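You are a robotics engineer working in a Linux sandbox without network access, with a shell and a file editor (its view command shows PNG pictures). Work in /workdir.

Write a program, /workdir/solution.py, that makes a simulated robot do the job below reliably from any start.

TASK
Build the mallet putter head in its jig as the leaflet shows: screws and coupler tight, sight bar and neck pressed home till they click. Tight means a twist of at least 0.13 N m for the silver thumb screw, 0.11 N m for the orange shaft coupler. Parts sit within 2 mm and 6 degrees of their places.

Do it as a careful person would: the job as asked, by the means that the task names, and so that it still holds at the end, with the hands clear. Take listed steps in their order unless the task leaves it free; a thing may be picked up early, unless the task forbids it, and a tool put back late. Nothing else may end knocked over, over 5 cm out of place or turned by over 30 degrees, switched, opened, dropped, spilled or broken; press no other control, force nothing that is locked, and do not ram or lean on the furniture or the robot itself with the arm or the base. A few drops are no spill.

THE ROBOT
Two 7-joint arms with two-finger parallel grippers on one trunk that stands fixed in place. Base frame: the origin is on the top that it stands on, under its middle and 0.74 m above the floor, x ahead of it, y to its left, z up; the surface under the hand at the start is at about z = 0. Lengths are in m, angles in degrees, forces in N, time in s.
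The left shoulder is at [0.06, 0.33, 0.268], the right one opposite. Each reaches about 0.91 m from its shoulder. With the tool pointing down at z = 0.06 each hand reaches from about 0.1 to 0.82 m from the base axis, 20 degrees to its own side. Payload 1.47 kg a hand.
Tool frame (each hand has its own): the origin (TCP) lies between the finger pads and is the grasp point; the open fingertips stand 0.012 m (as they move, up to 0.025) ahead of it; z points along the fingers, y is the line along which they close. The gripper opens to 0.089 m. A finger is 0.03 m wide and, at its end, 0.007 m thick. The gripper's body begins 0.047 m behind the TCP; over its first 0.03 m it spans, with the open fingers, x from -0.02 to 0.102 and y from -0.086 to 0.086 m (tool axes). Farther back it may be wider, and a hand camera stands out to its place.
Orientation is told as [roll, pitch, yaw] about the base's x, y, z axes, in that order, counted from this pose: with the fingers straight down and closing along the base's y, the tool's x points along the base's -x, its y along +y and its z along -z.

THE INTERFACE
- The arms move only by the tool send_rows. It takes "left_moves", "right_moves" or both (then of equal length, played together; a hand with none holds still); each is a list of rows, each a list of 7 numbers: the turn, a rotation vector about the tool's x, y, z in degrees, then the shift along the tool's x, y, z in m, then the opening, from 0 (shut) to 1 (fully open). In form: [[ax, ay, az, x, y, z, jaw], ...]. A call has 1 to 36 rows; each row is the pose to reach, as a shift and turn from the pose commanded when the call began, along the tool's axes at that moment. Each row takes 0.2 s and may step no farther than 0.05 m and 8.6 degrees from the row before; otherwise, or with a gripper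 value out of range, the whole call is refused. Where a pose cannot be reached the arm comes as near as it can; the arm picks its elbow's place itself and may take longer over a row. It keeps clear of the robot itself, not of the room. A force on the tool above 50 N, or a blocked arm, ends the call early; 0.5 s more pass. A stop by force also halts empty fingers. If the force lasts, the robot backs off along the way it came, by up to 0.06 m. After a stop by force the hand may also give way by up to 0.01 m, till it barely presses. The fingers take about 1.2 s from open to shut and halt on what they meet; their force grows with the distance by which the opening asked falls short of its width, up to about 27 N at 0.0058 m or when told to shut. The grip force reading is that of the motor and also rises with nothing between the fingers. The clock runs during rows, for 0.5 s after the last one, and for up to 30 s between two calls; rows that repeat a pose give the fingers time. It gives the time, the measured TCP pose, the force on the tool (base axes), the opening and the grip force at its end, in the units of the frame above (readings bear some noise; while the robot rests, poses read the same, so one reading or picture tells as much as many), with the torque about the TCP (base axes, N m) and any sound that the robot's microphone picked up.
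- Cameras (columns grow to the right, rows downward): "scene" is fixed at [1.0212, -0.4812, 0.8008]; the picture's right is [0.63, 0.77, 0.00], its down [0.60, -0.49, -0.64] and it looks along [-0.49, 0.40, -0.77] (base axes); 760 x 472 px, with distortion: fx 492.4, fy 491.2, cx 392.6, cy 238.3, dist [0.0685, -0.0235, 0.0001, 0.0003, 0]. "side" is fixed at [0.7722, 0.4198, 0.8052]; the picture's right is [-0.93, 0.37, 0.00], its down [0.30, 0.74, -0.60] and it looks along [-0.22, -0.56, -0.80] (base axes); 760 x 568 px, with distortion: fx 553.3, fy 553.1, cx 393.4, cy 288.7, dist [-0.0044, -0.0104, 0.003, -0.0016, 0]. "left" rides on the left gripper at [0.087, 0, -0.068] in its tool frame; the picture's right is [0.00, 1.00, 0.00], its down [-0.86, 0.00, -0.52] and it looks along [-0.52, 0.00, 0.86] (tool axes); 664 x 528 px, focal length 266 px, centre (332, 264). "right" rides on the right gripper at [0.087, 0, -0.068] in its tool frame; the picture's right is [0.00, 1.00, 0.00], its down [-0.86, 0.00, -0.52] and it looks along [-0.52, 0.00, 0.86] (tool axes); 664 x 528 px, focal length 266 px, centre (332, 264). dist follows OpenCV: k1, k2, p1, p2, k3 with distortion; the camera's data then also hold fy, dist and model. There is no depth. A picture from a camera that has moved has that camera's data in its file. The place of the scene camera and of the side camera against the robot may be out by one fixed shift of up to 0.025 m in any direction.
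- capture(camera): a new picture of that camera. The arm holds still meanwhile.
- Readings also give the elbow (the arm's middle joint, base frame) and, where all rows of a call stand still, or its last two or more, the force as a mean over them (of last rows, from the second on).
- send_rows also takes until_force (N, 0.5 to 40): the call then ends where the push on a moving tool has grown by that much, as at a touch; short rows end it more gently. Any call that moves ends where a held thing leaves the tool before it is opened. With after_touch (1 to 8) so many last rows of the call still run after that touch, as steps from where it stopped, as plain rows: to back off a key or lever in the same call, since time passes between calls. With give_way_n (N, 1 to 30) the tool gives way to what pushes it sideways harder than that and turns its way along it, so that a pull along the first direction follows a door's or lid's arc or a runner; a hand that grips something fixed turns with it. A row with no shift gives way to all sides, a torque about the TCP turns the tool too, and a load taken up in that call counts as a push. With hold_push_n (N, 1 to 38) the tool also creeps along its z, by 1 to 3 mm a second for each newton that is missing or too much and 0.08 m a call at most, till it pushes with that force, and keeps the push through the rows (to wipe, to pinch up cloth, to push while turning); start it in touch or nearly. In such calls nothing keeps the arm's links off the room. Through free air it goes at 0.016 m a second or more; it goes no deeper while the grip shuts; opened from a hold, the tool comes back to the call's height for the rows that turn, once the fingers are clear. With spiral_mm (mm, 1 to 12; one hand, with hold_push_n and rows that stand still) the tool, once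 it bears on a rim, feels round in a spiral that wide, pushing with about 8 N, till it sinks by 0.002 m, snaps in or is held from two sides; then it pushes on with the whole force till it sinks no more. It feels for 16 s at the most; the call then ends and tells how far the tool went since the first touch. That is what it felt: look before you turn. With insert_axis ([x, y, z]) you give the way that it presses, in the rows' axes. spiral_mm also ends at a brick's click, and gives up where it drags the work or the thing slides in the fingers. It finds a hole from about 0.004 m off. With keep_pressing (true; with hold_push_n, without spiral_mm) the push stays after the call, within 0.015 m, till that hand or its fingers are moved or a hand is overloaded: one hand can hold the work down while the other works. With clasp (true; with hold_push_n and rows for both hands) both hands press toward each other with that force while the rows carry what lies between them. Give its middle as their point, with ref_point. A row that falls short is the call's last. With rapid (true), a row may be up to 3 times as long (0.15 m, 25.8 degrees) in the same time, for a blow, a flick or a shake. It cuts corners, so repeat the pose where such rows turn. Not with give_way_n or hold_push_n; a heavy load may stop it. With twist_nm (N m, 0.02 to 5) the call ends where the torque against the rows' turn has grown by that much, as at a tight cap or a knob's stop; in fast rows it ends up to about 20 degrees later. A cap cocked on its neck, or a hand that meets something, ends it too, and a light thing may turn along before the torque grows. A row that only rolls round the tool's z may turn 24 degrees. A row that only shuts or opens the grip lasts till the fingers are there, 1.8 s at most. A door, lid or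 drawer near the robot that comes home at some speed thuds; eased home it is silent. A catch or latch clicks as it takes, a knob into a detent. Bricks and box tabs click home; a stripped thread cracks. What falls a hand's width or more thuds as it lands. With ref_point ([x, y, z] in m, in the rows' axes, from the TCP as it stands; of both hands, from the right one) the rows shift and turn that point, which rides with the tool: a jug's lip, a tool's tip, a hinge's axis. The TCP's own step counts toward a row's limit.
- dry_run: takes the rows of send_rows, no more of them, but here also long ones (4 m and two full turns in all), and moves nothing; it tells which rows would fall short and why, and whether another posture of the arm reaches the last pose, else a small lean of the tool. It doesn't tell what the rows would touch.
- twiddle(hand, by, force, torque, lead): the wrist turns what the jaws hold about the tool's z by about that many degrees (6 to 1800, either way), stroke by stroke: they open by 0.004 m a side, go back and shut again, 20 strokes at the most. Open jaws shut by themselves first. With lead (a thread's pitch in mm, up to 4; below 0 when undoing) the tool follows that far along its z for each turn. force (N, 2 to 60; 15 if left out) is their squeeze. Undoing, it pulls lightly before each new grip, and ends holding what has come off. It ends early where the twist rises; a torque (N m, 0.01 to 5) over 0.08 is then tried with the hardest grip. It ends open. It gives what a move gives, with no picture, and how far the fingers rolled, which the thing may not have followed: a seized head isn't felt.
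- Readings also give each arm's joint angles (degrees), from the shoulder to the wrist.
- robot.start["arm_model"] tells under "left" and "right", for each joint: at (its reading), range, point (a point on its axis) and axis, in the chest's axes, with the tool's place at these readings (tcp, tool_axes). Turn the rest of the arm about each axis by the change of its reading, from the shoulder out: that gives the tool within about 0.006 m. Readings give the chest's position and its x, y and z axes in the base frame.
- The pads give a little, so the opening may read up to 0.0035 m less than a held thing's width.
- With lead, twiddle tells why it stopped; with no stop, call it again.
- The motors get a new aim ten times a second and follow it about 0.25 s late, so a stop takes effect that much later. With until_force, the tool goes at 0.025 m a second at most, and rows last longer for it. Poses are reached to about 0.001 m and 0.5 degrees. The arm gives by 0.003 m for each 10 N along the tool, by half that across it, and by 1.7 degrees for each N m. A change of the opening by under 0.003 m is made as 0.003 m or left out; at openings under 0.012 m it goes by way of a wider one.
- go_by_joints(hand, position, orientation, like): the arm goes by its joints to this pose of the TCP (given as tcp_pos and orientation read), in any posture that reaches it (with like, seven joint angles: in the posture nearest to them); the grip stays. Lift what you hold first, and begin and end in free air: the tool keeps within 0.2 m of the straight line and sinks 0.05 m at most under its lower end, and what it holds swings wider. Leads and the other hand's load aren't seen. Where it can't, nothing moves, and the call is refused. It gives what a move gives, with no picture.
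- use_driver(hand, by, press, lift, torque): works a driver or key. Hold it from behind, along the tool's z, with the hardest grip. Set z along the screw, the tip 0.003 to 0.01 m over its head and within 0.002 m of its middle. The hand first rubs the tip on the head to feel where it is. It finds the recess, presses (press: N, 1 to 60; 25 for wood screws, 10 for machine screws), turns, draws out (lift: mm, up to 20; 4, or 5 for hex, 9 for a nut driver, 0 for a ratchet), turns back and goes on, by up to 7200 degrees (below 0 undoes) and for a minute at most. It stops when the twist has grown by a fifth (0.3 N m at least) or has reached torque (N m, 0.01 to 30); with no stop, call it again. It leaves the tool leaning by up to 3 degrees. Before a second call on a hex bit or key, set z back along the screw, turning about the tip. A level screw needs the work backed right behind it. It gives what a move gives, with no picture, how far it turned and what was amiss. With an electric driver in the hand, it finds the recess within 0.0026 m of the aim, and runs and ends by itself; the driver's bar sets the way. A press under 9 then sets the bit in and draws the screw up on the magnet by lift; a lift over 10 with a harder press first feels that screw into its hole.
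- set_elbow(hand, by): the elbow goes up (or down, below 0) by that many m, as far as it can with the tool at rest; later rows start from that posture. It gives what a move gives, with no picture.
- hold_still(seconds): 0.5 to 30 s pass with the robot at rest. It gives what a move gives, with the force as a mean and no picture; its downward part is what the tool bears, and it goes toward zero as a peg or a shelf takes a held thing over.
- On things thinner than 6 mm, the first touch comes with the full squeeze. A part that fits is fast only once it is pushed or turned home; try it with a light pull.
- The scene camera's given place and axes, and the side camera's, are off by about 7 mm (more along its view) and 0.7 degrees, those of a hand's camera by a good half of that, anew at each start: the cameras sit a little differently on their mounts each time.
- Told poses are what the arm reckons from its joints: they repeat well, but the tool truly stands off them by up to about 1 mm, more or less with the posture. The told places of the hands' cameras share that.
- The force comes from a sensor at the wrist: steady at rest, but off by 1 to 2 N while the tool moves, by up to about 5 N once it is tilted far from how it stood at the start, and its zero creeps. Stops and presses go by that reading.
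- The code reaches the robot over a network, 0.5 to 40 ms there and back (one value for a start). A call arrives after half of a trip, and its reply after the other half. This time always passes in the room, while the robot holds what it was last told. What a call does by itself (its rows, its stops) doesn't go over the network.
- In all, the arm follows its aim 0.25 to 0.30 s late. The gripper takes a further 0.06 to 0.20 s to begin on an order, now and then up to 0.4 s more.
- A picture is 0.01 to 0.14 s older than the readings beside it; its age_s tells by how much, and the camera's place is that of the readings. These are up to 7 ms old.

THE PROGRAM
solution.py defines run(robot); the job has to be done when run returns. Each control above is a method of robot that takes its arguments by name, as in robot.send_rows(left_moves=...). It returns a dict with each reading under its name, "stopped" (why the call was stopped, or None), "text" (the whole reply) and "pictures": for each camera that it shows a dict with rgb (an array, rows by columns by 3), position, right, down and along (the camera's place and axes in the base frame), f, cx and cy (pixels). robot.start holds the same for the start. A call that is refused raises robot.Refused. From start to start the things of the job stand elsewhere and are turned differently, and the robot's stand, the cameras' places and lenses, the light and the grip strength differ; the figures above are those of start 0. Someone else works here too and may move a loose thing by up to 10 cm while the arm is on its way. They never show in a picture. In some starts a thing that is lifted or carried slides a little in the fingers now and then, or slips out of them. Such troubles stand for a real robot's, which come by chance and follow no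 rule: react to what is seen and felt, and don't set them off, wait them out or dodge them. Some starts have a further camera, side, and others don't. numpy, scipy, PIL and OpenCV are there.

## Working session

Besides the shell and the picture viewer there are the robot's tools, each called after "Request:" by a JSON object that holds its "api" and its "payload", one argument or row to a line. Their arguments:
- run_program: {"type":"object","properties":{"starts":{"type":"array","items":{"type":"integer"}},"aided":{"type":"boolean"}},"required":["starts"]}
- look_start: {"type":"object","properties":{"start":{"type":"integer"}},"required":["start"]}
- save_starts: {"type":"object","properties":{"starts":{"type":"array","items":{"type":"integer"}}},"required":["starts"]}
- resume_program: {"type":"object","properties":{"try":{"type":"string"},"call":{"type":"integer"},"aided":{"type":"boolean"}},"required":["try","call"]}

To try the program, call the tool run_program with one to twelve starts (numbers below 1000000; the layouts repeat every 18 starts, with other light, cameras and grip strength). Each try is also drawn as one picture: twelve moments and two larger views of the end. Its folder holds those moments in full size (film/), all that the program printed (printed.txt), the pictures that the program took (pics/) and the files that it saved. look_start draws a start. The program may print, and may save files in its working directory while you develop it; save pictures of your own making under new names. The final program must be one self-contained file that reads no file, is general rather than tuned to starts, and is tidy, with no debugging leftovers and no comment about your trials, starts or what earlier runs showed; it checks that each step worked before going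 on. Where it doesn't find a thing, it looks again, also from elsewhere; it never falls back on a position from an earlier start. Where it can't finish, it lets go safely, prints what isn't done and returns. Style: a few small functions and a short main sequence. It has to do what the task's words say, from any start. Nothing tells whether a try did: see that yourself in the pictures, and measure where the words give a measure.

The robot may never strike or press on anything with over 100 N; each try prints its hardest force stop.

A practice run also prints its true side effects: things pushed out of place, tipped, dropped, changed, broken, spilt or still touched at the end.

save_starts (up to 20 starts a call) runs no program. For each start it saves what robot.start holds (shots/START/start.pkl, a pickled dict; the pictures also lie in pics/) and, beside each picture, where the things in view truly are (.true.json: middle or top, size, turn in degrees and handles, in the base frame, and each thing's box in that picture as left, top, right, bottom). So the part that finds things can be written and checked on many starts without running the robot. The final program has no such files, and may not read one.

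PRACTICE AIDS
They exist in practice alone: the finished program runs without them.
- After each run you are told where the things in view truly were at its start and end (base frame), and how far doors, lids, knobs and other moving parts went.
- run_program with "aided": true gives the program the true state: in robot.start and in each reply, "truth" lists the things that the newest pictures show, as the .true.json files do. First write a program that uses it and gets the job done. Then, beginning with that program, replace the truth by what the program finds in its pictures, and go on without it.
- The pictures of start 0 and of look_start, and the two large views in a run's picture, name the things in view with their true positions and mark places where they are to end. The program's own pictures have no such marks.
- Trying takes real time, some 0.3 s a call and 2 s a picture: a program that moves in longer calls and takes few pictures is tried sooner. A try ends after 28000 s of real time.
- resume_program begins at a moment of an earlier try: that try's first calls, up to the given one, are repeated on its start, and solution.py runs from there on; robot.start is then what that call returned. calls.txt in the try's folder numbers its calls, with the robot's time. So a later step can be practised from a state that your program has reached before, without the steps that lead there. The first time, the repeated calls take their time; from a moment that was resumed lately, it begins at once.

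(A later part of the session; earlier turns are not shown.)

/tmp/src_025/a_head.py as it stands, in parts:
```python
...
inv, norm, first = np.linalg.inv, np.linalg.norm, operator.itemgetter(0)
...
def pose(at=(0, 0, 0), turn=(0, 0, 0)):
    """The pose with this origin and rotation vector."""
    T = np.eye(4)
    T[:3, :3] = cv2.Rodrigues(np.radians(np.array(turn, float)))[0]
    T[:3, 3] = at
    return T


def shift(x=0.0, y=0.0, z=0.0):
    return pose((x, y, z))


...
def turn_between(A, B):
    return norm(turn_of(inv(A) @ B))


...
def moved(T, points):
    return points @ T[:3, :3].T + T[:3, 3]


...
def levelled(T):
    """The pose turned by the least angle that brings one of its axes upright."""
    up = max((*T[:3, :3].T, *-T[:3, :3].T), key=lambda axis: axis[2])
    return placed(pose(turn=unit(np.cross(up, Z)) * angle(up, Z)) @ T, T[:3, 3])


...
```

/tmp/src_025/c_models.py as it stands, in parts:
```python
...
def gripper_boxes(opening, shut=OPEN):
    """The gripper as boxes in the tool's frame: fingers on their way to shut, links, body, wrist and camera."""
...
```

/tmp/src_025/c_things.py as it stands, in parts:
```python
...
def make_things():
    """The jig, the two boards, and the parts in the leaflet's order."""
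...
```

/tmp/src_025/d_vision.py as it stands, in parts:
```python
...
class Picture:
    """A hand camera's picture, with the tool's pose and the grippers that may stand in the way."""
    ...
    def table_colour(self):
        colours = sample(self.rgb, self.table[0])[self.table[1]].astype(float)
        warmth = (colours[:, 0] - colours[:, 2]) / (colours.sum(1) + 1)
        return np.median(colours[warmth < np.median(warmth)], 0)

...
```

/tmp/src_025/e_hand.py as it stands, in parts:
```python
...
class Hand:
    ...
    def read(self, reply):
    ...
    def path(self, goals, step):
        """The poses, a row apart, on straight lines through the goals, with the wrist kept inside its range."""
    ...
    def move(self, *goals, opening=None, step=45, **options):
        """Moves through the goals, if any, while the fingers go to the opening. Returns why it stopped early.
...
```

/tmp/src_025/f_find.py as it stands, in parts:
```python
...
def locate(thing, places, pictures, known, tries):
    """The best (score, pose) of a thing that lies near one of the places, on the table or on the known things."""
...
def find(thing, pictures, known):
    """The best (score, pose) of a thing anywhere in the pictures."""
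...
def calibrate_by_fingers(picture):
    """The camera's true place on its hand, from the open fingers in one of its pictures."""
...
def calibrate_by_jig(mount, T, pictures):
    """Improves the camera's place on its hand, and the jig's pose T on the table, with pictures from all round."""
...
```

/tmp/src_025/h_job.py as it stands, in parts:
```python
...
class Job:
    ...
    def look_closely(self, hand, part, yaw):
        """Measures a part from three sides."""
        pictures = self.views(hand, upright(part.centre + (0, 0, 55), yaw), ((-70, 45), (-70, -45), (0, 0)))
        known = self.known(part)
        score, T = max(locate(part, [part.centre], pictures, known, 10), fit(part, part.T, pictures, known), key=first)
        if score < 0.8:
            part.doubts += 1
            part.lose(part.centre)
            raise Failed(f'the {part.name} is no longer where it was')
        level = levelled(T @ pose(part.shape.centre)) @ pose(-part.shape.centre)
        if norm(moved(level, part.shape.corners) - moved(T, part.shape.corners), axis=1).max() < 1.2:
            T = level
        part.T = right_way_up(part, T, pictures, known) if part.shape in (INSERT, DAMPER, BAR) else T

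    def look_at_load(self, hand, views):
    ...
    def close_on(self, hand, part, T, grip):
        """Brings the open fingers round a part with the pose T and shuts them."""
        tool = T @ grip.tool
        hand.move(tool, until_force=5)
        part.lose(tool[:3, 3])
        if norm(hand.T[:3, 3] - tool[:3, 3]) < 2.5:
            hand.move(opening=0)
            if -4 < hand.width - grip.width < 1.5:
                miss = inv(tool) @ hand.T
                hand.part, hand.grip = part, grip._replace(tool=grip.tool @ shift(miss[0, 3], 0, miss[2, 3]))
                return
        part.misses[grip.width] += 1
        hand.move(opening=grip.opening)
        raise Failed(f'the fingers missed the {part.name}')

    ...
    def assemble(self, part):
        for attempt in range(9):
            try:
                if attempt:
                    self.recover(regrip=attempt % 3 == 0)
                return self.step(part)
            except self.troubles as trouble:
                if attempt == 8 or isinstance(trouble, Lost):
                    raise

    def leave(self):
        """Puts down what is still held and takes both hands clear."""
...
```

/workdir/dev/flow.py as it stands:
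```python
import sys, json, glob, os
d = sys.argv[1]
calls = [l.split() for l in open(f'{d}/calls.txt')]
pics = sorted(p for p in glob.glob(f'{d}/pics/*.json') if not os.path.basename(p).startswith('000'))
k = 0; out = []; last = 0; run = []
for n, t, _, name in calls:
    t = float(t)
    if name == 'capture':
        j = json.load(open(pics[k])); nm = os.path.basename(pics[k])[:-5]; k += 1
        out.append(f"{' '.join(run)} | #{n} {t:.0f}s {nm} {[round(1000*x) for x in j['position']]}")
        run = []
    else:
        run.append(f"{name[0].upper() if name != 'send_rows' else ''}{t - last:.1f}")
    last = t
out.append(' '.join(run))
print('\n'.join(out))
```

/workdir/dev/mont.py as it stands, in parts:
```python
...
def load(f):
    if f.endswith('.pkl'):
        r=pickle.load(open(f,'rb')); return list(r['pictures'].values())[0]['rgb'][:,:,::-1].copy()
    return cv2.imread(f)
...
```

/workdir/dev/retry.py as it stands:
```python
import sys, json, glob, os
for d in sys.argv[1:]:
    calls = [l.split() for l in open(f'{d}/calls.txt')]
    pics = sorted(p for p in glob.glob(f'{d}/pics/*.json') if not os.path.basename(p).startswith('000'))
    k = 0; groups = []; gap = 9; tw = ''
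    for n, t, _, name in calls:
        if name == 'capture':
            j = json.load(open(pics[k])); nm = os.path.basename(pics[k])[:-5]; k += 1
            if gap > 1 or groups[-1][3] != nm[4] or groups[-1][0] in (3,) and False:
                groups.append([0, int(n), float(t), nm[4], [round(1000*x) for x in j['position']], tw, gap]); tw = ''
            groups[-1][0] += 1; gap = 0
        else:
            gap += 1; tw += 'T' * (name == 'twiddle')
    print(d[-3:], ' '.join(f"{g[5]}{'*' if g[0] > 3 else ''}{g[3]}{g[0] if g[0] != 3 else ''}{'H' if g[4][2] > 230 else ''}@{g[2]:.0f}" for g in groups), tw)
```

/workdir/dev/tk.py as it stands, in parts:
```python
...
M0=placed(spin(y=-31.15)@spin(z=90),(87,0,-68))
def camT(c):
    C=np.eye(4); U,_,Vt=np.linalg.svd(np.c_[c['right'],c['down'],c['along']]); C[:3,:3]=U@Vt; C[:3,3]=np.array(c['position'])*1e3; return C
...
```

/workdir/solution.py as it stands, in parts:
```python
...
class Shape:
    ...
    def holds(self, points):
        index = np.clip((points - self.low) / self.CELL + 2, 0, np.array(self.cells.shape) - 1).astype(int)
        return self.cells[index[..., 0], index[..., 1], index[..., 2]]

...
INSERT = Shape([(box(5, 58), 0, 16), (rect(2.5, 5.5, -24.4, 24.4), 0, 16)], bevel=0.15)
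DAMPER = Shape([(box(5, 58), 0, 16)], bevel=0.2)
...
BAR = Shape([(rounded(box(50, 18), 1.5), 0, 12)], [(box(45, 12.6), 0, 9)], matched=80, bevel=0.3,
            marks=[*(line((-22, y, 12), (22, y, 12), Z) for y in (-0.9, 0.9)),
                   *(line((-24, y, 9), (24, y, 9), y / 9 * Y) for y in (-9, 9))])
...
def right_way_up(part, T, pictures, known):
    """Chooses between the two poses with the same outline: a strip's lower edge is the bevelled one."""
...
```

```bash
cd /workdir; cat src/a_head.py | sed -n 1,86p; grep -n "class Picture" -A32 src/d_vision.py; grep -n "^def \|^MOUNT" src/d_vision.py src/f_find.py; cat dev/tk.py | head -30
```

```text
"""Builds the mallet putter head in its jig.

Every thing has a small solid model whose edges are fitted to the hand cameras' pictures. A part that lies on its
side or upside down is turned by passing it from hand to hand. Lengths are in mm, angles in degrees, and poses are
4 x 4 matrices in the base frame unless a name says otherwise.
"""
import collections
import contextlib
import copy
import functools
import itertools
import operator
import re

import cv2
import numpy as np
from scipy.spatial.transform import Rotation

inv, norm, first = np.linalg.inv, np.linalg.norm, operator.itemgetter(0)


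class Failed(Exception):
    """A step that did not work."""


class Lost(Failed):
    """A part that is nowhere to be seen."""


# ---------------------------------------------------------------------------------------------------------- poses

def pose(at=(0, 0, 0), turn=(0, 0, 0)):
    """The pose with this origin and rotation vector."""
    T = np.eye(4)
    T[:3, :3] = cv2.Rodrigues(np.radians(np.array(turn, float)))[0]
    T[:3, 3] = at
    return T


def shift(x=0.0, y=0.0, z=0.0):
    return pose((x, y, z))


def spin(x=0.0, y=0.0, z=0.0):
    return pose(turn=(x, y, z))


def turn_of(T):
    return Rotation.from_matrix(T[:3, :3]).as_rotvec(degrees=True)


def turn_between(A, B):
    return norm(turn_of(inv(A) @ B))


def alike(A, B):
    return norm(A[:3, 3] - B[:3, 3]) < 4 and turn_between(A, B) < 4


def moved(T, points):
    return points @ T[:3, :3].T + T[:3, 3]


def placed(T, at):
    """The same orientation with its origin somewhere else."""
    T = T.copy()
    T[:3, 3] = at
    return T


def unit(v):
    return v / (norm(v, axis=-1, keepdims=True) + 1e-12)


def angle(a, b):
    return np.degrees(np.arccos(np.clip(unit(np.asarray(a, float)) @ unit(np.asarray(b, float)), -1, 1)))


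def levelled(T):
    """The pose turned by the least angle that brings one of its axes upright."""
    up = max((*T[:3, :3].T, *-T[:3, :3].T), key=lambda axis: axis[2])
    return placed(pose(turn=unit(np.cross(up, Z)) * angle(up, Z)) @ T, T[:3, 3])


AS_IS, DOWN, (X, Y, Z) = np.eye(4), spin(y=180), np.eye(3)

8:class Picture:
9-    """A hand camera's picture, with the tool's pose and the grippers that may stand in the way."""
10-
11-    def __init__(self, data, tool, mount, grippers=(), white=170):
12-        self.tool, self.mount, self.grippers, self.white = tool, mount, grippers, white
13-        self.f, self.centre = data['f'], np.array([data['cx'], data['cy']]) - 0.5
14-        rgb = cv2.GaussianBlur(data['rgb'].astype(np.float32), (0, 0), 0.7)
15-        self.rgb, self.size = rgb.astype(np.uint8), np.array(rgb.shape[1::-1])
16-        tone = rgb / (0.5 * cv2.GaussianBlur(rgb.mean(2), (0, 0), 3)[..., None] + 60)
17-        self.gx, self.gy = (cv2.Sobel(tone, cv2.CV_32F, *way, scale=1000).astype(np.int16) for way in ((1, 0), (0, 1)))
18-        self.noise = float(np.median(norm(self.gx[:300:2, ::2], axis=2)))
19-
20-    @property
21-    def camera(self):
22-        return self.tool @ self.mount
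23-
24-    def pixels(self, points):
25-        """Where points of the camera's frame show."""
26-        return points[..., :2] / np.maximum(points[..., 2:], 1) * self.f + self.centre
27-
28-    def covers(self, points):
29-        """Which points of the base frame lie in the picture with no gripper in front of them."""
30-        pixels = self.pixels(moved(inv(self.camera), points))
31-        seen = ((pixels > 3) & (pixels < self.size - 4)).all(1)
32-        for tool, boxes in self.grippers:
33-            seen &= ~boxes_hide(boxes, moved(inv(tool), points), moved(inv(tool), self.camera[:3, 3]))
34-        return seen
35-
36-    def colours(self, points):
37-        """The colours at points of the base frame, given in shape (rows, columns, 3)."""
38-        return sample(self.rgb, self.pixels(moved(inv(self.camera), points))).astype(np.float32)
39-
40-    def relative_to(self, T):
src/d_vision.py:149:def sample(image, pixels):
src/d_vision.py:154:def boxes_hide(boxes, points, eye):
src/d_vision.py:162:def adjust(sights, spread, reaches=(6, 4, 3, 2, 1.5, 1.5)):
src/f_find.py:7:def grid(*axes):
src/f_find.py:11:def span(half, step):
src/f_find.py:15:def nudged(T, centre, x):
src/f_find.py:21:def refine(shape, T, pictures, others=(), spread=(3, 3, 3, 8, 8, 8), reaches=(6, 4, 3, 2, 1.5)):
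src/f_find.py:29:def share(found):
src/f_find.py:33:def inside(things, points):
src/f_find.py:37:def guesses(shape, rest, at, offsets, pictures, known):
src/f_find.py:50:def nearest_views(pictures, at, radius):
src/f_find.py:56:def plausible(thing, T, pictures, known):
src/f_find.py:66:def fit(thing, T, pictures, known, **options):
src/f_find.py:73:def locate(thing, places, pictures, known, tries):
src/f_find.py:91:def spots(thing, pictures, known):
src/f_find.py:111:def find(thing, pictures, known):
src/f_find.py:122:def cut_corners(T, picture):
src/f_find.py:133:def seam_depth(T, picture):
src/f_find.py:140:def right_way_up(part, T, pictures, known):
src/f_find.py:150:def in_fingers(part, T, views):
src/f_find.py:170:def calibrate_by_fingers(picture):
src/f_find.py:186:def calibrate_by_jig(mount, T, pictures):
# dev toolkit: loads src/*.py into one namespace
import glob,pickle,sys
from scipy.spatial import cKDTree
for _f in sorted(glob.glob('/workdir/src/[a-y]_*.py')): exec(compile(open(_f).read(),_f,'exec'))
def rpyT(o,p): 
    T=np.eye(4); T[:3,:3]=Rotation.from_euler('xyz',o,degrees=True).as_matrix(); T=T@DOWN; T[:3,3]=np.array(p)*1e3; return T
M0=placed(spin(y=-31.15)@spin(z=90),(87,0,-68))
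def camT(c):
    C=np.eye(4); U,_,Vt=np.linalg.svd(np.c_[c['right'],c['down'],c['along']]); C[:3,:3]=U@Vt; C[:3,3]=np.array(c['position'])*1e3; return C
def loadp(f,mode='tool'):
    r=pickle.load(open(f,'rb')); h=list(r['pictures'])[0]; c=r['pictures'][h]
    C=camT(c); tool=C@inv(M0); told=tool
    if 'state' in r:
        s=r['state']; told=rpyT(s[h+'_orientation'],s[h+'_tcp_pos'])
        if mode=='tool': tool=told
    g=[(tool,gripper_boxes(88.7))] if 'gripper_boxes' in globals() else []
    p=Picture(c,tool,M0.copy(),g); p.raw=c['rgb']; p.told=told; p.toldcam=C; p.state=r.get('state'); p.name=f; return p
def draw(p,items,scale=3,crop=None,pad=25):
    img=cv2.resize(p.raw[:,:,::-1],None,fx=scale,fy=scale,interpolation=cv2.INTER_CUBIC); allp=[]
    for it in items:
        shape,T=it[:2]
        idx,px,n=p.outline(shape,inv(p.camera)@T,it[2] if len(it)>2 else ()); allp.append(px)
        for u in (px+.5)*scale-.5: cv2.circle(img,tuple(np.int32(np.round(u*16))),12,(255,0,255),-1,cv2.LINE_AA,4)
    if crop:
        c=(p.pixels(moved(inv(p.camera)@items[0][1],items[0][0].centre))*scale).astype(int); r=int(crop*scale)
        img=cv2.getRectSubPix(img,(2*r,2*r),(float(c[0]),float(c[1])))
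    return img
def ortho(p,T,x0,x1,y0,y1,s):
    X,Y=np.meshgrid(np.arange(x0,x1,s),np.arange(y0,y1,s),indexing='ij'); P=moved(T,np.dstack([X,Y,X*0]))
    uv=p.pixels(moved(inv(p.camera),P)).astype(np.float32)
```

```bash
cd /workdir; cat > /tmp/t120.py <<'E'
import sys, json, os
sys.path.insert(0, '/workdir/dev')
exec(open('/workdir/dev/tk.py').read())
d = 'runs/025_start120/pics/'
def P(n):
    c = json.load(open(d + n + '.json')); c['rgb'] = cv2.imread(d + n + '.png')[:, :, ::-1].copy()
    tool = camT(c) @ inv(M0)
    return Picture(c, tool, M0.copy(), [(tool, gripper_boxes(89)[:-1])])
names = sorted(os.path.basename(p)[:-5] for p in glob.glob(d + '*_right.json'))[1:]
things = make_things(); jig = things[0]; damper = things[4]
ps = [P(n) for n in names[:6]]
white = ps[0].table_colour()
mount = max((calibrate_by_fingers(p) for p in ps[:2]), key=first)[1]
for p in ps: p.mount, p.white = mount, white
s, T = find(jig, ps[:2], [])
mount, T = calibrate_by_jig(mount, T, ps)
err = np.array([0, 0, T[2, 3]]); print('jig', s, T[:3, 3].round(1))
for trio in (('104', '106', '108'), ('134', '136', '138')):
    qs = [P(n + '_right') for n in trio]
    for p in qs: p.mount, p.white, p.tool = mount, white, shift(*-err) @ p.tool
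    sc, T = locate(damper, [np.array([467., -375, 2.5])], qs, [], 10)
    level = levelled(T @ pose(damper.shape.centre)) @ pose(-damper.shape.centre)
    c = moved(T, damper.shape.corners)
    print(round(sc, 2), moved(T, damper.shape.centre).round(1), 'tilt', turn_between(T, level).round(1), 'off', norm(moved(level, damper.shape.corners) - c, axis=1).max().round(2), 'low', c[:, 2].min().round(2))
E
python3 /tmp/t120.py
```

```text
jig 1.5495462130977298 [531.1  40.5  -0.2]
1.72 [ 468.1 -375.7    3.2] tilt 6.1 off 1.68 low -0.9
1.6 [ 459.8 -370.9    2.1] tilt 4.3 off 0.97 low -1.35
```

```bash
cd /workdir; python3 - <<'E'
p='src/h_job.py'
s=open(p).read()
def rep(old,new):
    global s
    assert s.count(old)==1, old
    s=s.replace(old,new)
rep('''        """Measures a part from three sides."""
''','''        """Measures a part from three sides. It counts as level if it nearly is; more so a strip that seems sunken."""
''')
rep('''        if norm(moved(level, part.shape.corners) - moved(T, part.shape.corners), axis=1).max() < 1.2:
            T = level
        part.T = right_way_up(part, T, pictures, known) if part.shape in (INSERT, DAMPER, BAR) else T
''','''        strip, corners = part.shape in (INSERT, DAMPER, BAR), moved(T, part.shape.corners)
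        if norm(moved(level, part.shape.corners) - corners, axis=1).max() < 1.2 - strip * corners[:, 2].min(initial=0):
            T = level
        part.T = right_way_up(part, T, pictures, known) if strip else T
''')
rep('''        """Brings the open fingers round a part with the pose T and shuts them."""
''','''        """Brings the open fingers round a part with the pose T and shuts them.

        Their tips reach farther as they close, so a wide grip is shut fully only once it holds.
        """
''')
rep('''            hand.move(opening=0)
            if -4 < hand.width - grip.width < 1.5:
                miss = inv(tool) @ hand.T
''','''            hand.move(opening=grip.width - 7 if grip.width > 25 else 0)
            if -4 < hand.width - grip.width < 1.5:
                miss, hand.opening = inv(tool) @ hand.T, 0
''')
rep('''                if attempt == 8 or isinstance(trouble, Lost):
                    raise
''','''                if attempt == 8 or isinstance(trouble, Lost):
                    raise
                print(f'Trying again, as {trouble}.')
''')
open(p,'w').write(s)
E
dev/build.sh; python3 -c "import solution; print('ok')"; awk 'length>120' solution.py; diff /tmp/final_025.py solution.py; grep -n "\.aim\b" src/e_hand.py | head -20
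```

```text
ok
1198c1198
<         """Measures a part from three sides."""
---
>         """Measures a part from three sides. It counts as level if it nearly is; more so a strip that seems sunken."""
1207c1207,1208
<         if norm(moved(level, part.shape.corners) - moved(T, part.shape.corners), axis=1).max() < 1.2:
---
>         strip, corners = part.shape in (INSERT, DAMPER, BAR), moved(T, part.shape.corners)
>         if norm(moved(level, part.shape.corners) - corners, axis=1).max() < 1.2 - strip * corners[:, 2].min(initial=0):
1209c1210
<         part.T = right_way_up(part, T, pictures, known) if part.shape in (INSERT, DAMPER, BAR) else T
---
>         part.T = right_way_up(part, T, pictures, known) if strip else T
1222c1223,1226
<         """Brings the open fingers round a part with the pose T and shuts them."""
---
>         """Brings the open fingers round a part with the pose T and shuts them.
> 
>         Their tips reach farther as they close, so a wide grip is shut fully only once it holds.
>         """
1227c1231
<             hand.move(opening=0)
---
>             hand.move(opening=grip.width - 7 if grip.width > 25 else 0)
1229c1233
<                 miss = inv(tool) @ hand.T
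---
>                 miss, hand.opening = inv(tool) @ hand.T, 0
1500a1505
>                 print(f'Trying again, as {trouble}.')
38:        self.T = self.aim = placed(self.T @ DOWN, np.multiply(reply[f'{self.name}_tcp_pos'], 1000) - self.error)
67:        lean, yaw = lean_and_yaw(self.aim)
68:        last = np.r_[self.aim[:3, 3], lean, wrap(yaw, self.heading(self.T) + 180 + self.side * self.joints[6])]
88:        poses = list(self.path(goals or [self.aim], step))
90:            batch = [inv(self.aim) @ T for T in poses[start:start + 36]]
92:            aim = self.aim @ batch[-1]
97:                self.aim = aim @ pose(miss[:3, 3] / 3, turn_of(miss) / 3)
107:        self.move(*[self.aim] * 4, hold_push_n=force, **options, **({'insert_axis': down} if options else {}))
115:        start, opening = self.aim, self.opening
117:        stopped = self.move(self.aim @ spin(z=45), step=8, twist_nm=torque)
```

```bash
cd /workdir; rm -rf /tmp/src_028; cp -r src /tmp/src_028; cp solution.py /tmp/final_028.py
```

```text
(no output)
```

Request:
{"api": "run_program", "payload": {
  "starts": [138,139,140,141,142,143,144,145,146,147,148,149],
  "aided": false
}}

```text
start 138: the program ran to its end; ended at 1467 s after 633 calls; force stops 0; side effects: none; picture: runs/028_start138/film.png
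truly, at the start (base frame, m): gold putter weight middle [0.653, -0.185, 0.008], turned 89.0 degrees; gold putter weight middle [0.584, -0.272, 0.017], turned -137.0 degrees; blue putter weight middle [0.454, -0.203, 0.008], turned 88.0 degrees; blue putter weight middle [0.583, -0.308, 0.017], turned -168.0 degrees; white face insert middle [0.606, -0.183, 0.017], turned 88.0 degrees; red damper strip middle [0.467, -0.375, 0.003], turned -175.0 degrees; green crown plate middle [0.507, -0.103, 0.021], turned -148.0 degrees; black ferrule middle [0.645, 0.237, 0.007], turned 91.0 degrees; silver thumb screw middle [0.507, 0.321, 0.019], turned 139.0 degrees; silver thumb screw middle [0.487, 0.206, 0.019], turned -123.0 degrees; white sight bar middle [0.623, 0.307, 0.015], turned 177.0 degrees; gray putter neck middle [0.517, 0.265, 0.05], turned 90.0 degrees; orange shaft coupler middle [0.484, 0.142, 0.009], turned -79.0 degrees; putter weight board middle [0.548, -0.226, 0.008], turned 88.0 degrees; putter leaflet middle [0.243, 0.059, 0.133], turned 79.0 degrees; mallet head middle [0.527, 0.04, 0.023], turned 90.0 degrees
truly, at the end (base frame, m): gold putter weight middle [0.541, 0.0, 0.023], turned 53.0 degrees; gold putter weight middle [0.543, 0.08, 0.023], turned -139.0 degrees; blue putter weight middle [0.499, 0.058, 0.023], turned -160.0 degrees; blue putter weight middle [0.498, 0.024, 0.023], turned 147.0 degrees; white face insert middle [0.566, 0.04, 0.023], turned 89.0 degrees; red damper strip middle [0.556, 0.04, 0.023], turned -91.0 degrees; green crown plate middle [0.527, 0.041, 0.038], turned 89.0 degrees; black ferrule middle [0.573, 0.082, 0.078], turned 67.0 degrees; silver thumb screw middle [0.516, 0.006, 0.039], turned 93.0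 degrees; silver thumb screw middle [0.517, 0.075, 0.039], turned 100.0 degrees; white sight bar middle [0.524, 0.041, 0.041], turned 89.0 degrees; gray putter neck middle [0.568, 0.083, 0.058], turned 90.0 degrees; orange shaft coupler middle [0.573, 0.083, 0.104], turned -102.0 degrees; putter weight board middle [0.548, -0.226, 0.008], turned 88.0 degrees; putter neck board middle [0.55, 0.265, 0.012], turned 90.0 degrees
Trying again, as the right hand did not get where it was to go.
Trying again, as the damper slipped out of the fingers.
Trying again, as the coupler is no longer where it was.

start 139: the program ran to its end; ended at 1417 s after 592 calls; force stops 0; side effects: none; picture: runs/028_start139/film.png
truly, at the start (base frame, m): gold putter weight middle [0.46, -0.312, 0.008], turned -29.0 degrees; gold putter weight middle [0.554, -0.18, 0.017], turned -52.0 degrees; blue putter weight middle [0.482, -0.259, 0.017], turned -79.0 degrees; blue putter weight middle [0.634, -0.171, 0.008], turned -35.0 degrees; white face insert middle [0.573, -0.121, 0.017], turned 90.0 degrees; red damper strip middle [0.563, -0.278, 0.017], turned -31.0 degrees; green crown plate middle [0.485, -0.099, 0.023], turned 90.0 degrees; black ferrule middle [0.594, 0.213, 0.018], turned -145.0 degrees; silver thumb screw middle [0.541, 0.19, 0.007], turned -126.0 degrees; silver thumb screw middle [0.65, 0.203, 0.007], turned -16.0 degrees; white sight bar middle [0.566, 0.366, 0.015], turned 13.0 degrees; gray putter neck middle [0.526, 0.313, 0.05], turned 86.0 degrees; orange shaft coupler middle [0.502, 0.27, 0.018], turned 88.0 degrees; putter leaflet middle [0.26, -0.025, 0.133], turned 98.0 degrees; mallet head middle [0.527, 0.09, 0.023],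 turned 90.0 degrees; putter jig middle [0.53, 0.09, 0.01], turned 90.0 degrees
truly, at the end (base frame, m): gold putter weight middle [0.542, 0.131, 0.023], turned -62.0 degrees; gold putter weight middle [0.542, 0.05, 0.023], turned -54.0 degrees; blue putter weight middle [0.499, 0.107, 0.023], turned -30.0 degrees; blue putter weight middle [0.499, 0.073, 0.023], turned -89.0 degrees; white face insert middle [0.566, 0.091, 0.023], turned 90.0 degrees; red damper strip middle [0.556, 0.091, 0.023], turned -90.0 degrees; green crown plate middle [0.527, 0.091, 0.038], turned 89.0 degrees; black ferrule middle [0.572, 0.133, 0.078], turned 136.0 degrees; silver thumb screw middle [0.516, 0.056, 0.039], turned 91.0 degrees; silver thumb screw middle [0.517, 0.126, 0.039], turned -94.0 degrees; white sight bar middle [0.524, 0.091, 0.041], turned 90.0 degrees; gray putter neck middle [0.568, 0.133, 0.058], turned 90.0 degrees; orange shaft coupler middle [0.573, 0.133, 0.104], turned 31.0 degrees; putter weight board middle [0.516, -0.166, 0.008], turned 90.0 degrees; putter neck board middle [0.559, 0.311, 0.012], turned 86.0 degrees; putter leaflet middle [0.26, -0.025, 0.133], turned 98.0 degrees

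start 140: the program ran to its end; ended at 1191 s after 523 calls; force stops 0; side effects: none; picture: runs/028_start140/film.png
truly, at the start (base frame, m): gold putter weight middle [0.576, -0.382, 0.017], turned 136.0 degrees; gold putter weight middle [0.478, -0.358, 0.017], turned 101.0 degrees; blue putter weight middle [0.448, -0.391, 0.008], turned -94.0 degrees; blue putter weight middle [0.557, -0.283, 0.017], turned 88.0 degrees; white face insert middle [0.526, -0.406, 0.016], turned 119.0 degrees; red damper strip middle [0.606, -0.315, 0.017], turned 88.0 degrees; green crown plate middle [0.553, -0.18, 0.022], turned 176.0 degrees; black ferrule middle [0.555, 0.144, 0.018], turned -118.0 degrees; silver thumb screw middle [0.65, 0.348, 0.007], turned -147.0 degrees; silver thumb screw middle [0.601, 0.112, 0.019], turned -175.0 degrees; white sight bar middle [0.626, 0.167, 0.015], turned -94.0 degrees; gray putter neck middle [0.52, 0.206, 0.05], turned 89.0 degrees; orange shaft coupler middle [0.588, 0.233, 0.019], turned -89.0 degrees; putter leaflet middle [0.296, 0.094, 0.133], turned 101.0 degrees; putter weight board middle [0.552, -0.268, 0.008], turned 88.0 degrees; mallet head middle [0.527, -0.01, 0.023], turned 90.0 degrees
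truly, at the end (base frame, m): gold putter weight middle [0.542, 0.03, 0.023], turned 135.0 degrees; gold putter weight middle [0.542, -0.05, 0.023], turned 98.0 degrees; blue putter weight middle [0.499, -0.027, 0.023], turned -128.0 degrees; blue putter weight middle [0.499, 0.007, 0.023], turned 131.0 degrees; white face insert middle [0.566, -0.01, 0.023], turned 89.0 degrees; red damper strip middle [0.556, -0.01, 0.023], turned -91.0 degrees; green crown plate middle [0.527, -0.01, 0.038], turned 89.0 degrees; black ferrule middle [0.573, 0.033, 0.078], turned -116.0 degrees; silver thumb screw middle [0.517, 0.025, 0.039], turned 22.0 degrees; silver thumb screw middle [0.516, -0.045, 0.039], turned 128.0 degrees; white sight bar middle [0.524, -0.01, 0.041], turned -92.0 degrees; gray putter neck middle [0.568, 0.033, 0.058], turned 90.0 degrees; orange shaft coupler middle [0.573, 0.033, 0.104], turned 29.0 degrees; putter weight board middle [0.552, -0.268, 0.008], turned 88.0 degrees; putter neck board middle [0.553, 0.205, 0.012], turned 89.0 degrees; putter leaflet middle [0.296, 0.094, 0.133], turned 101.0 degrees

start 141: the program ran to its end; ended at 1386 s after 587 calls; force stops 0; side effects: none; picture: runs/028_start141/film.png
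truly, at the start (base frame, m): gold putter weight middle [0.656, -0.218, 0.008], turned 88.0 degrees; gold putter weight middle [0.473, -0.203, 0.017], turned 44.0 degrees; blue putter weight middle [0.48, -0.27, 0.017], turned 73.0 degrees; blue putter weight middle [0.633, -0.094, 0.017], turned -96.0 degrees; white face insert middle [0.572, -0.299, 0.017], turned -19.0 degrees; red damper strip middle [0.605, -0.215, 0.017], turned 90.0 degrees; green crown plate middle [0.515, -0.076, 0.023], turned -169.0 degrees; black ferrule middle [0.453, 0.338, 0.007], turned 88.0 degrees; silver thumb screw middle [0.487, 0.282, 0.019], turned -147.0 degrees; silver thumb screw middle [0.546, 0.225, 0.019], turned 36.0 degrees; white sight bar middle [0.56, 0.311, 0.015], turned 175.0 degrees; gray putter neck middle [0.517, 0.315, 0.05], turned 90.0 degrees; orange shaft coupler middle [0.524, 0.277, 0.018], turned 52.0 degrees; putter leaflet middle [0.265, -0.016, 0.133], turned 88.0 degrees; putter weight board middle [0.55, -0.17, 0.008], turned 90.0 degrees; putter neck board middle [0.55, 0.315, 0.012], turned 90.0 degrees
truly, at the end (base frame, m): gold putter weight middle [0.541, 0.05, 0.023], turned 7.0 degrees; gold putter weight middle [0.542, 0.13, 0.023], turned 42.0 degrees; blue putter weight middle [0.499, 0.108, 0.023], turned 126.0 degrees; blue putter weight middle [0.498, 0.074, 0.023], turned -145.0 degrees; white face insert middle [0.566, 0.09, 0.023], turned 89.0 degrees; red damper strip middle [0.556, 0.09, 0.023], turned 89.0 degrees; green crown plate middle [0.527, 0.09, 0.038], turned 89.0 degrees; black ferrule middle [0.573, 0.132, 0.078], turned 112.0 degrees; silver thumb screw middle [0.517, 0.125, 0.039], turned 116.0 degrees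; silver thumb screw middle [0.516, 0.055, 0.039], turned -97.0 degrees; white sight bar middle [0.524, 0.09, 0.041], turned 88.0 degrees; gray putter neck middle [0.568, 0.133, 0.058], turned 90.0 degrees; orange shaft coupler middle [0.574, 0.133, 0.104], turned 29.0 degrees; putter weight board middle [0.55, -0.17, 0.008], turned 90.0 degrees; putter neck board middle [0.55, 0.315, 0.012], turned 90.0 degrees; putter leaflet middle [0.265, -0.016, 0.133], turned 88.0 degrees

start 142: the program ran to its end; ended at 1292 s after 545 calls; force stops 0; side effects: none; picture: runs/028_start142/film.png
truly, at the start (base frame, m): gold putter weight middle [0.463, -0.359, 0.017], turned -129.0 degrees; gold putter weight middle [0.472, -0.278, 0.017], turned 109.0 degrees; blue putter weight middle [0.59, -0.366, 0.017], turned -31.0 degrees; blue putter weight middle [0.493, -0.237, 0.017], turned 142.0 degrees; white face insert middle [0.574, -0.173, 0.017], turned 119.0 degrees; red damper strip middle [0.547, -0.394, 0.017], turned 121.0 degrees; green crown plate middle [0.454, -0.139, 0.016], turned 159.0 degrees; black ferrule middle [0.545, 0.297, 0.018], turned 29.0 degrees; silver thumb screw middle [0.618, 0.294, 0.019], turned 114.0 degrees; silver thumb screw middle [0.506, 0.123, 0.019], turned -159.0 degrees; white sight bar middle [0.584, 0.098, 0.009], turned 42.0 degrees; gray putter neck middle [0.517, 0.211, 0.05], turned 96.0 degrees; orange shaft coupler middle [0.503, 0.319, 0.013], turned 26.0 degrees; putter leaflet middle [0.252, -0.029, 0.133], turned 85.0 degrees; mallet head middle [0.527, -0.01, 0.023], turned 90.0 degrees; putter neck board middle [0.551, 0.214, 0.012], turned 96.0 degrees
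truly, at the end (base frame, m): gold putter weight middle [0.543, 0.03, 0.023], turned -126.0 degrees; gold putter weight middle [0.541, -0.05, 0.023], turned 119.0 degrees; blue putter weight middle [0.498, -0.026, 0.023], turned -63.0 degrees; blue putter weight middle [0.499, 0.007, 0.023], turned -164.0 degrees; white face insert middle [0.566, -0.011, 0.023], turned 89.0 degrees; red damper strip middle [0.556, -0.01, 0.023], turned 89.0 degrees; green crown plate middle [0.527, -0.01, 0.038], turned 88.0 degrees; black ferrule middle [0.573, 0.032, 0.078], turned 30.0 degrees; silver thumb screw middle [0.516, -0.045, 0.039], turned 141.0 degrees; silver thumb screw middle [0.517, 0.025, 0.039], turned 138.0 degrees; white sight bar middle [0.524, -0.01, 0.041], turned -92.0 degrees; gray putter neck middle [0.568, 0.032, 0.058], turned 89.0 degrees; orange shaft coupler middle [0.574, 0.032, 0.104], turned -103.0 degrees; putter weight board middle [0.545, -0.263, 0.008], turned 91.0 degrees; putter neck board middle [0.55, 0.214, 0.012], turned 96.0 degrees

start 143: the program ran to its end; ended at 1346 s after 538 calls; force stops 0; side effects: none; picture: runs/028_start143/film.png
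truly, at the start (base frame, m): gold putter weight middle [0.418, -0.224, 0.017], turned 65.0 degrees; gold putter weight middle [0.618, -0.336, 0.008], turned -101.0 degrees; blue putter weight middle [0.594, -0.146, 0.008], turned -80.0 degrees; blue putter weight middle [0.525, -0.373, 0.008], turned 180.0 degrees; white face insert middle [0.595, -0.229, 0.004], turned 91.0 degrees; red damper strip middle [0.408, -0.361, 0.008], turned -95.0 degrees; green crown plate middle [0.467, -0.122, 0.022], turned -136.0 degrees; black ferrule middle [0.42, 0.175, 0.009], turned -59.0 degrees; silver thumb screw middle [0.578, 0.2, 0.019], turned 142.0 degrees; silver thumb screw middle [0.497, 0.203, 0.019], turned 148.0 degrees; white sight bar middle [0.57, 0.298, 0.015], turned 60.0 degrees; gray putter neck middle [0.476, 0.247, 0.05], turned 93.0 degrees; orange shaft coupler middle [0.548, 0.342, 0.018], turned -154.0 degrees; putter leaflet middle [0.199, 0.002, 0.133], turned 90.0 degrees; putter neck board middle [0.509, 0.249, 0.012], turned 93.0 degrees; mallet head middle [0.477, 0.04, 0.023], turned 90.0 degrees
truly, at the end (base frame, m): gold putter weight middle [0.493, 0.08, 0.023], turned 64.0 degrees; gold putter weight middle [0.491, 0.0, 0.023], turned -100.0 degrees; blue putter weight middle [0.449, 0.057, 0.023], turned -86.0 degrees; blue putter weight middle [0.448, 0.024, 0.023], turned -72.0 degrees; white face insert middle [0.516, 0.039, 0.023], turned 89.0 degrees; red damper strip middle [0.506, 0.04, 0.023], turned -91.0 degrees; green crown plate middle [0.477, 0.04, 0.038], turned 88.0 degrees; black ferrule middle [0.523, 0.082, 0.078], turned -56.0 degrees; silver thumb screw middle [0.466, 0.005, 0.039], turned 139.0 degrees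; silver thumb screw middle [0.467, 0.075, 0.039], turned 140.0 degrees; white sight bar middle [0.474, 0.04, 0.041], turned 88.0 degrees; gray putter neck middle [0.518, 0.082, 0.058], turned 89.0 degrees; orange shaft coupler middle [0.524, 0.082, 0.104], turned 31.0 degrees; putter weight board middle [0.5, -0.22, 0.008], turned 90.0 degrees; putter neck board middle [0.508, 0.249, 0.012], turned 92.0 degrees

start 144: the program ran to its end; ended at 1060 s after 476 calls; force stops 0; side effects: none; picture: runs/028_start144/film.png
truly, at the start (base frame, m): gold putter weight middle [0.637, -0.423, 0.017], turned -144.0 degrees; gold putter weight middle [0.597, -0.428, 0.017], turned -12.0 degrees; blue putter weight middle [0.572, -0.28, 0.017], turned 167.0 degrees; blue putter weight middle [0.535, -0.424, 0.017], turned -112.0 degrees; white face insert middle [0.617, -0.274, 0.017], turned 91.0 degrees; red damper strip middle [0.499, -0.451, 0.017], turned -82.0 degrees; green crown plate middle [0.492, -0.19, 0.02], turned 31.0 degrees; black ferrule middle [0.486, 0.22, 0.018], turned -176.0 degrees; silver thumb screw middle [0.624, 0.211, 0.019], turned 130.0 degrees; silver thumb screw middle [0.532, 0.067, 0.019], turned 38.0 degrees; white sight bar middle [0.576, 0.14, 0.015], turned -86.0 degrees; gray putter neck middle [0.517, 0.165, 0.05], turned 90.0 degrees; orange shaft coupler middle [0.671, 0.238, 0.009], turned 160.0 degrees; mallet head middle [0.527, -0.06, 0.023], turned 90.0 degrees; putter leaflet middle [0.245, -0.021, 0.133], turned 103.0 degrees; putter jig middle [0.53, -0.06, 0.01], turned 90.0 degrees
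truly, at the end (base frame, m): gold putter weight middle [0.542, -0.1, 0.023], turned -145.0 degrees; gold putter weight middle [0.542, -0.02, 0.023], turned -9.0 degrees; blue putter weight middle [0.499, -0.043, 0.023], turned -143.0 degrees; blue putter weight middle [0.499, -0.077, 0.023], turned -161.0 degrees; white face insert middle [0.566, -0.06, 0.023], turned 89.0 degrees; red damper strip middle [0.556, -0.06, 0.023], turned -91.0 degrees; green crown plate middle [0.527, -0.06, 0.038], turned 90.0 degrees; black ferrule middle [0.573, -0.017, 0.078], turned -175.0 degrees; silver thumb screw middle [0.516, -0.095, 0.039], turned 140.0 degrees; silver thumb screw middle [0.517, -0.025, 0.039], turned -60.0 degrees; white sight bar middle [0.524, -0.06, 0.041], turned -91.0 degrees; gray putter neck middle [0.568, -0.017, 0.058], turned 90.0 degrees; orange shaft coupler middle [0.573, -0.017, 0.104], turned -61.0 degrees; putter weight board middle [0.561, -0.32, 0.008], turned 91.0 degrees; putter neck board middle [0.55, 0.165, 0.012], turned 90.0 degrees

start 145: the program ran to its end; ended at 1501 s after 607 calls; force stops 0; side effects: none; picture: runs/028_start145/film.png
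truly, at the start (base frame, m): gold putter weight middle [0.535, -0.288, 0.017], turned -112.0 degrees; gold putter weight middle [0.659, -0.198, 0.008], turned 85.0 degrees; blue putter weight middle [0.629, -0.16, 0.017], turned 157.0 degrees; blue putter weight middle [0.455, -0.228, 0.008], turned 99.0 degrees; white face insert middle [0.604, -0.29, 0.017], turned -2.0 degrees; red damper strip middle [0.484, -0.044, 0.017], turned 138.0 degrees; green crown plate middle [0.613, -0.083, 0.019], turned 0.0 degrees; black ferrule middle [0.485, 0.412, 0.018], turned -150.0 degrees; silver thumb screw middle [0.569, 0.363, 0.019], turned 31.0 degrees; silver thumb screw middle [0.49, 0.214, 0.019], turned 35.0 degrees; white sight bar middle [0.664, 0.212, 0.006], turned -158.0 degrees; gray putter neck middle [0.517, 0.315, 0.05], turned 90.0 degrees; orange shaft coupler middle [0.531, 0.282, 0.019], turned 110.0 degrees; putter weight board middle [0.55, -0.17, 0.008], turned 90.0 degrees; putter leaflet middle [0.26, -0.008, 0.133], turned 81.0 degrees; mallet head middle [0.527, 0.09, 0.023], turned 90.0 degrees
truly, at the end (base frame, m): gold putter weight middle [0.542, 0.13, 0.023], turned -118.0 degrees; gold putter weight middle [0.541, 0.05, 0.023], turned 45.0 degrees; blue putter weight middle [0.498, 0.074, 0.023], turned 120.0 degrees; blue putter weight middle [0.499, 0.108, 0.023], turned 144.0 degrees; white face insert middle [0.566, 0.089, 0.023], turned 89.0 degrees; red damper strip middle [0.556, 0.09, 0.023], turned -91.0 degrees; green crown plate middle [0.526, 0.09, 0.038], turned 89.0 degrees; black ferrule middle [0.573, 0.132, 0.078], turned -146.0 degrees; silver thumb screw middle [0.517, 0.125, 0.039], turned -66.0 degrees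; silver thumb screw middle [0.516, 0.055, 0.039], turned -102.0 degrees; white sight bar middle [0.523, 0.09, 0.041], turned -91.0 degrees; gray putter neck middle [0.568, 0.133, 0.058], turned 90.0 degrees; orange shaft coupler middle [0.574, 0.133, 0.104], turned 31.0 degrees; putter weight board middle [0.55, -0.17, 0.008], turned 90.0 degrees; putter neck board middle [0.55, 0.315, 0.012], turned 90.0 degrees; putter leaflet middle [0.26, -0.008, 0.133], turned 81.0 degrees
Trying again, as the thumb screw is no longer between the fingers.

start 146: the program ran to its end; ended at 1960 s after 833 calls; force stops 0; side effects: none; picture: runs/028_start146/film.png
truly, at the start (base frame, m): gold putter weight middle [0.562, -0.299, 0.017], turned 64.0 degrees; gold putter weight middle [0.502, -0.293, 0.017], turned 154.0 degrees; blue putter weight middle [0.459, -0.317, 0.008], turned -101.0 degrees; blue putter weight middle [0.618, -0.291, 0.017], turned -23.0 degrees; white face insert middle [0.585, -0.099, 0.017], turned -102.0 degrees; red damper strip middle [0.48, -0.029, 0.008], turned 2.0 degrees; green crown plate middle [0.513, -0.113, 0.023], turned 92.0 degrees; black ferrule middle [0.483, 0.217, 0.018], turned 7.0 degrees; silver thumb screw middle [0.535, 0.358, 0.019], turned -41.0 degrees; silver thumb screw middle [0.503, 0.191, 0.01], turned 56.0 degrees; white sight bar middle [0.498, 0.408, 0.015], turned 70.0 degrees; gray putter neck middle [0.52, 0.311, 0.05], turned 89.0 degrees; orange shaft coupler middle [0.497, 0.364, 0.019], turned -99.0 degrees; putter leaflet middle [0.241, 0.073, 0.133], turned 91.0 degrees; mallet head middle [0.527, 0.09, 0.023], turned 90.0 degrees; putter jig middle [0.53, 0.09, 0.01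], turned 90.0 degrees
truly, at the end (base frame, m): gold putter weight middle [0.542, 0.13, 0.023], turned 64.0 degrees; gold putter weight middle [0.541, 0.049, 0.023], turned 151.0 degrees; blue putter weight middle [0.499, 0.107, 0.023], turned -25.0 degrees; blue putter weight middle [0.498, 0.073, 0.023], turned -71.0 degrees; white face insert middle [0.566, 0.089, 0.023], turned 89.0 degrees; red damper strip middle [0.556, 0.089, 0.023], turned -91.0 degrees; green crown plate middle [0.527, 0.09, 0.038], turned 89.0 degrees; black ferrule middle [0.573, 0.132, 0.078], turned 10.0 degrees; silver thumb screw middle [0.517, 0.125, 0.039], turned -45.0 degrees; silver thumb screw middle [0.516, 0.055, 0.039], turned -149.0 degrees; white sight bar middle [0.523, 0.09, 0.041], turned 89.0 degrees; gray putter neck middle [0.568, 0.132, 0.058], turned 89.0 degrees; orange shaft coupler middle [0.573, 0.132, 0.104], turned -12.0 degrees; putter weight board middle [0.547, -0.179, 0.008], turned 92.0 degrees; putter neck board middle [0.553, 0.31, 0.012], turned 89.0 degrees
Trying again, as the blue weight slipped out of the fingers.
Trying again, as the crown slipped out of the fingers.
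Trying again, as the fingers missed the thumb screw.
Trying again, as the fingers missed the thumb screw.
Trying again, as the neck is not in its seat.
Trying again, as the neck slipped out of the fingers.

start 147: the program ran to its end; ended at 1250 s after 525 calls; force stops 0; side effects: none; picture: runs/028_start147/film.png
truly, at the start (base frame, m): gold putter weight middle [0.456, -0.27, 0.008], turned 36.0 degrees; gold putter weight middle [0.474, -0.341, 0.017], turned 52.0 degrees; blue putter weight middle [0.526, -0.326, 0.017], turned -38.0 degrees; blue putter weight middle [0.676, -0.231, 0.008], turned 59.0 degrees; white face insert middle [0.613, -0.374, 0.008], turned -27.0 degrees; red damper strip middle [0.622, -0.306, 0.017], turned -167.0 degrees; green crown plate middle [0.503, -0.142, 0.023], turned -120.0 degrees; black ferrule middle [0.593, 0.351, 0.018], turned 27.0 degrees; silver thumb screw middle [0.487, 0.172, 0.019], turned -47.0 degrees; silver thumb screw middle [0.619, 0.2, 0.019], turned 102.0 degrees; white sight bar middle [0.494, 0.375, 0.006], turned -82.0 degrees; gray putter neck middle [0.506, 0.246, 0.05], turned 98.0 degrees; orange shaft coupler middle [0.59, 0.158, 0.019], turned 142.0 degrees; putter leaflet middle [0.261, 0.069, 0.133], turned 100.0 degrees; mallet head middle [0.527, 0.04, 0.023], turned 90.0 degrees; putter jig middle [0.53, 0.04, 0.01], turned 90.0 degrees
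truly, at the end (base frame, m): gold putter weight middle [0.541, -0.001, 0.023], turned 32.0 degrees; gold putter weight middle [0.542, 0.08, 0.023], turned 44.0 degrees; blue putter weight middle [0.498, 0.057, 0.023], turned 6.0 degrees; blue putter weight middle [0.498, 0.023, 0.023], turned 19.0 degrees; white face insert middle [0.566, 0.039, 0.023], turned 89.0 degrees; red damper strip middle [0.556, 0.039, 0.023], turned -91.0 degrees; green crown plate middle [0.527, 0.04, 0.038], turned 88.0 degrees; black ferrule middle [0.573, 0.082, 0.078], turned 27.0 degrees; silver thumb screw middle [0.517, 0.075, 0.039], turned 124.0 degrees; silver thumb screw middle [0.516, 0.005, 0.039], turned 134.0 degrees; white sight bar middle [0.524, 0.04, 0.041], turned 88.0 degrees; gray putter neck middle [0.568, 0.082, 0.058], turned 89.0 degrees; orange shaft coupler middle [0.573, 0.082, 0.104], turned 29.0 degrees; putter weight board middle [0.558, -0.216, 0.008], turned 90.0 degrees; putter neck board middle [0.539, 0.251, 0.012], turned 98.0 degrees

start 148: the program ran to its end; ended at 1214 s after 536 calls; force stops 0; side effects: none; picture: runs/028_start148/film.png
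truly, at the start (base frame, m): gold putter weight middle [0.435, -0.18, 0.008], turned -66.0 degrees; gold putter weight middle [0.631, -0.148, 0.017], turned -93.0 degrees; blue putter weight middle [0.648, -0.18, 0.008], turned 67.0 degrees; blue putter weight middle [0.6, -0.246, 0.017], turned 163.0 degrees; white face insert middle [0.613, -0.081, 0.017], turned 88.0 degrees; red damper strip middle [0.519, -0.246, 0.017], turned -139.0 degrees; green crown plate middle [0.501, 0.001, 0.021], turned -100.0 degrees; black ferrule middle [0.585, 0.379, 0.018], turned 70.0 degrees; silver thumb screw middle [0.566, 0.238, 0.007], turned -124.0 degrees; silver thumb screw middle [0.574, 0.498, 0.007], turned -66.0 degrees; white sight bar middle [0.608, 0.344, 0.015], turned 80.0 degrees; gray putter neck middle [0.537, 0.362, 0.05], turned 80.0 degrees; orange shaft coupler middle [0.524, 0.326, 0.019], turned 25.0 degrees; putter weight board middle [0.555, -0.123, 0.008], turned 88.0 degrees; putter leaflet middle [0.247, 0.101, 0.133], turned 87.0 degrees; mallet head middle [0.527, 0.14, 0.023], turned 90.0 degrees
truly, at the end (base frame, m): gold putter weight middle [0.541, 0.1, 0.023], turned -62.0 degrees; gold putter weight middle [0.542, 0.18, 0.023], turned -83.0 degrees; blue putter weight middle [0.499, 0.157, 0.023], turned 62.0 degrees; blue putter weight middle [0.499, 0.123, 0.023], turned 123.0 degrees; white face insert middle [0.566, 0.14, 0.023], turned 89.0 degrees; red damper strip middle [0.556, 0.14, 0.023], turned -91.0 degrees; green crown plate middle [0.527, 0.14, 0.038], turned 89.0 degrees; black ferrule middle [0.573, 0.182, 0.078], turned 67.0 degrees; silver thumb screw middle [0.516, 0.105, 0.039], turned 107.0 degrees; silver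 thumb screw middle [0.517, 0.175, 0.039], turned 115.0 degrees; white sight bar middle [0.524, 0.14, 0.041], turned 89.0 degrees; gray putter neck middle [0.568, 0.183, 0.058], turned 90.0 degrees; orange shaft coupler middle [0.573, 0.183, 0.104], turned 76.0 degrees; putter weight board middle [0.555, -0.123, 0.008], turned 88.0 degrees; putter neck board middle [0.569, 0.356, 0.012], turned 80.0 degrees

start 149: the program ran to its end; ended at 1444 s after 582 calls; force stops 0; side effects: none; picture: runs/028_start149/film.png
truly, at the start (base frame, m): gold putter weight middle [0.43, -0.093, 0.017], turned 6.0 degrees; gold putter weight middle [0.57, -0.235, 0.017], turned 133.0 degrees; blue putter weight middle [0.444, -0.278, 0.008], turned 175.0 degrees; blue putter weight middle [0.422, -0.203, 0.017], turned 112.0 degrees; white face insert middle [0.613, -0.118, 0.008], turned -73.0 degrees; red damper strip middle [0.542, -0.116, 0.017], turned -90.0 degrees; green crown plate middle [0.438, 0.008, 0.021], turned -75.0 degrees; black ferrule middle [0.524, 0.474, 0.007], turned 172.0 degrees; silver thumb screw middle [0.447, 0.525, 0.01], turned 66.0 degrees; silver thumb screw middle [0.551, 0.295, 0.019], turned 32.0 degrees; white sight bar middle [0.572, 0.375, 0.015], turned -27.0 degrees; gray putter neck middle [0.465, 0.361, 0.05], turned 81.0 degrees; orange shaft coupler middle [0.475, 0.403, 0.018], turned 164.0 degrees; putter weight board middle [0.5, -0.12, 0.008], turned 90.0 degrees; mallet head middle [0.477, 0.14, 0.023], turned 90.0 degrees; putter jig middle [0.48, 0.14, 0.01], turned 90.0 degrees
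truly, at the end (base frame, m): gold putter weight middle [0.492, 0.179, 0.023], turned -47.0 degrees; gold putter weight middle [0.491, 0.099, 0.023], turned 128.0 degrees; blue putter weight middle [0.448, 0.157, 0.023], turned 37.0 degrees; blue putter weight middle [0.448, 0.123, 0.023], turned 73.0 degrees; white face insert middle [0.516, 0.139, 0.023], turned 89.0 degrees; red damper strip middle [0.505, 0.139, 0.023], turned -91.0 degrees; green crown plate middle [0.476, 0.139, 0.038], turned 89.0 degrees; black ferrule middle [0.522, 0.182, 0.078], turned 111.0 degrees; silver thumb screw middle [0.466, 0.175, 0.039], turned -69.0 degrees; silver thumb screw middle [0.466, 0.105, 0.039], turned -59.0 degrees; white sight bar middle [0.473, 0.14, 0.041], turned -91.0 degrees; gray putter neck middle [0.517, 0.182, 0.058], turned 89.0 degrees; orange shaft coupler middle [0.523, 0.182, 0.104], turned -14.0 degrees; putter weight board middle [0.5, -0.12, 0.008], turned 90.0 degrees; putter neck board middle [0.497, 0.356, 0.012], turned 81.0 degrees; putter leaflet middle [0.226, 0.02, 0.133], turned 99.0 degrees
```

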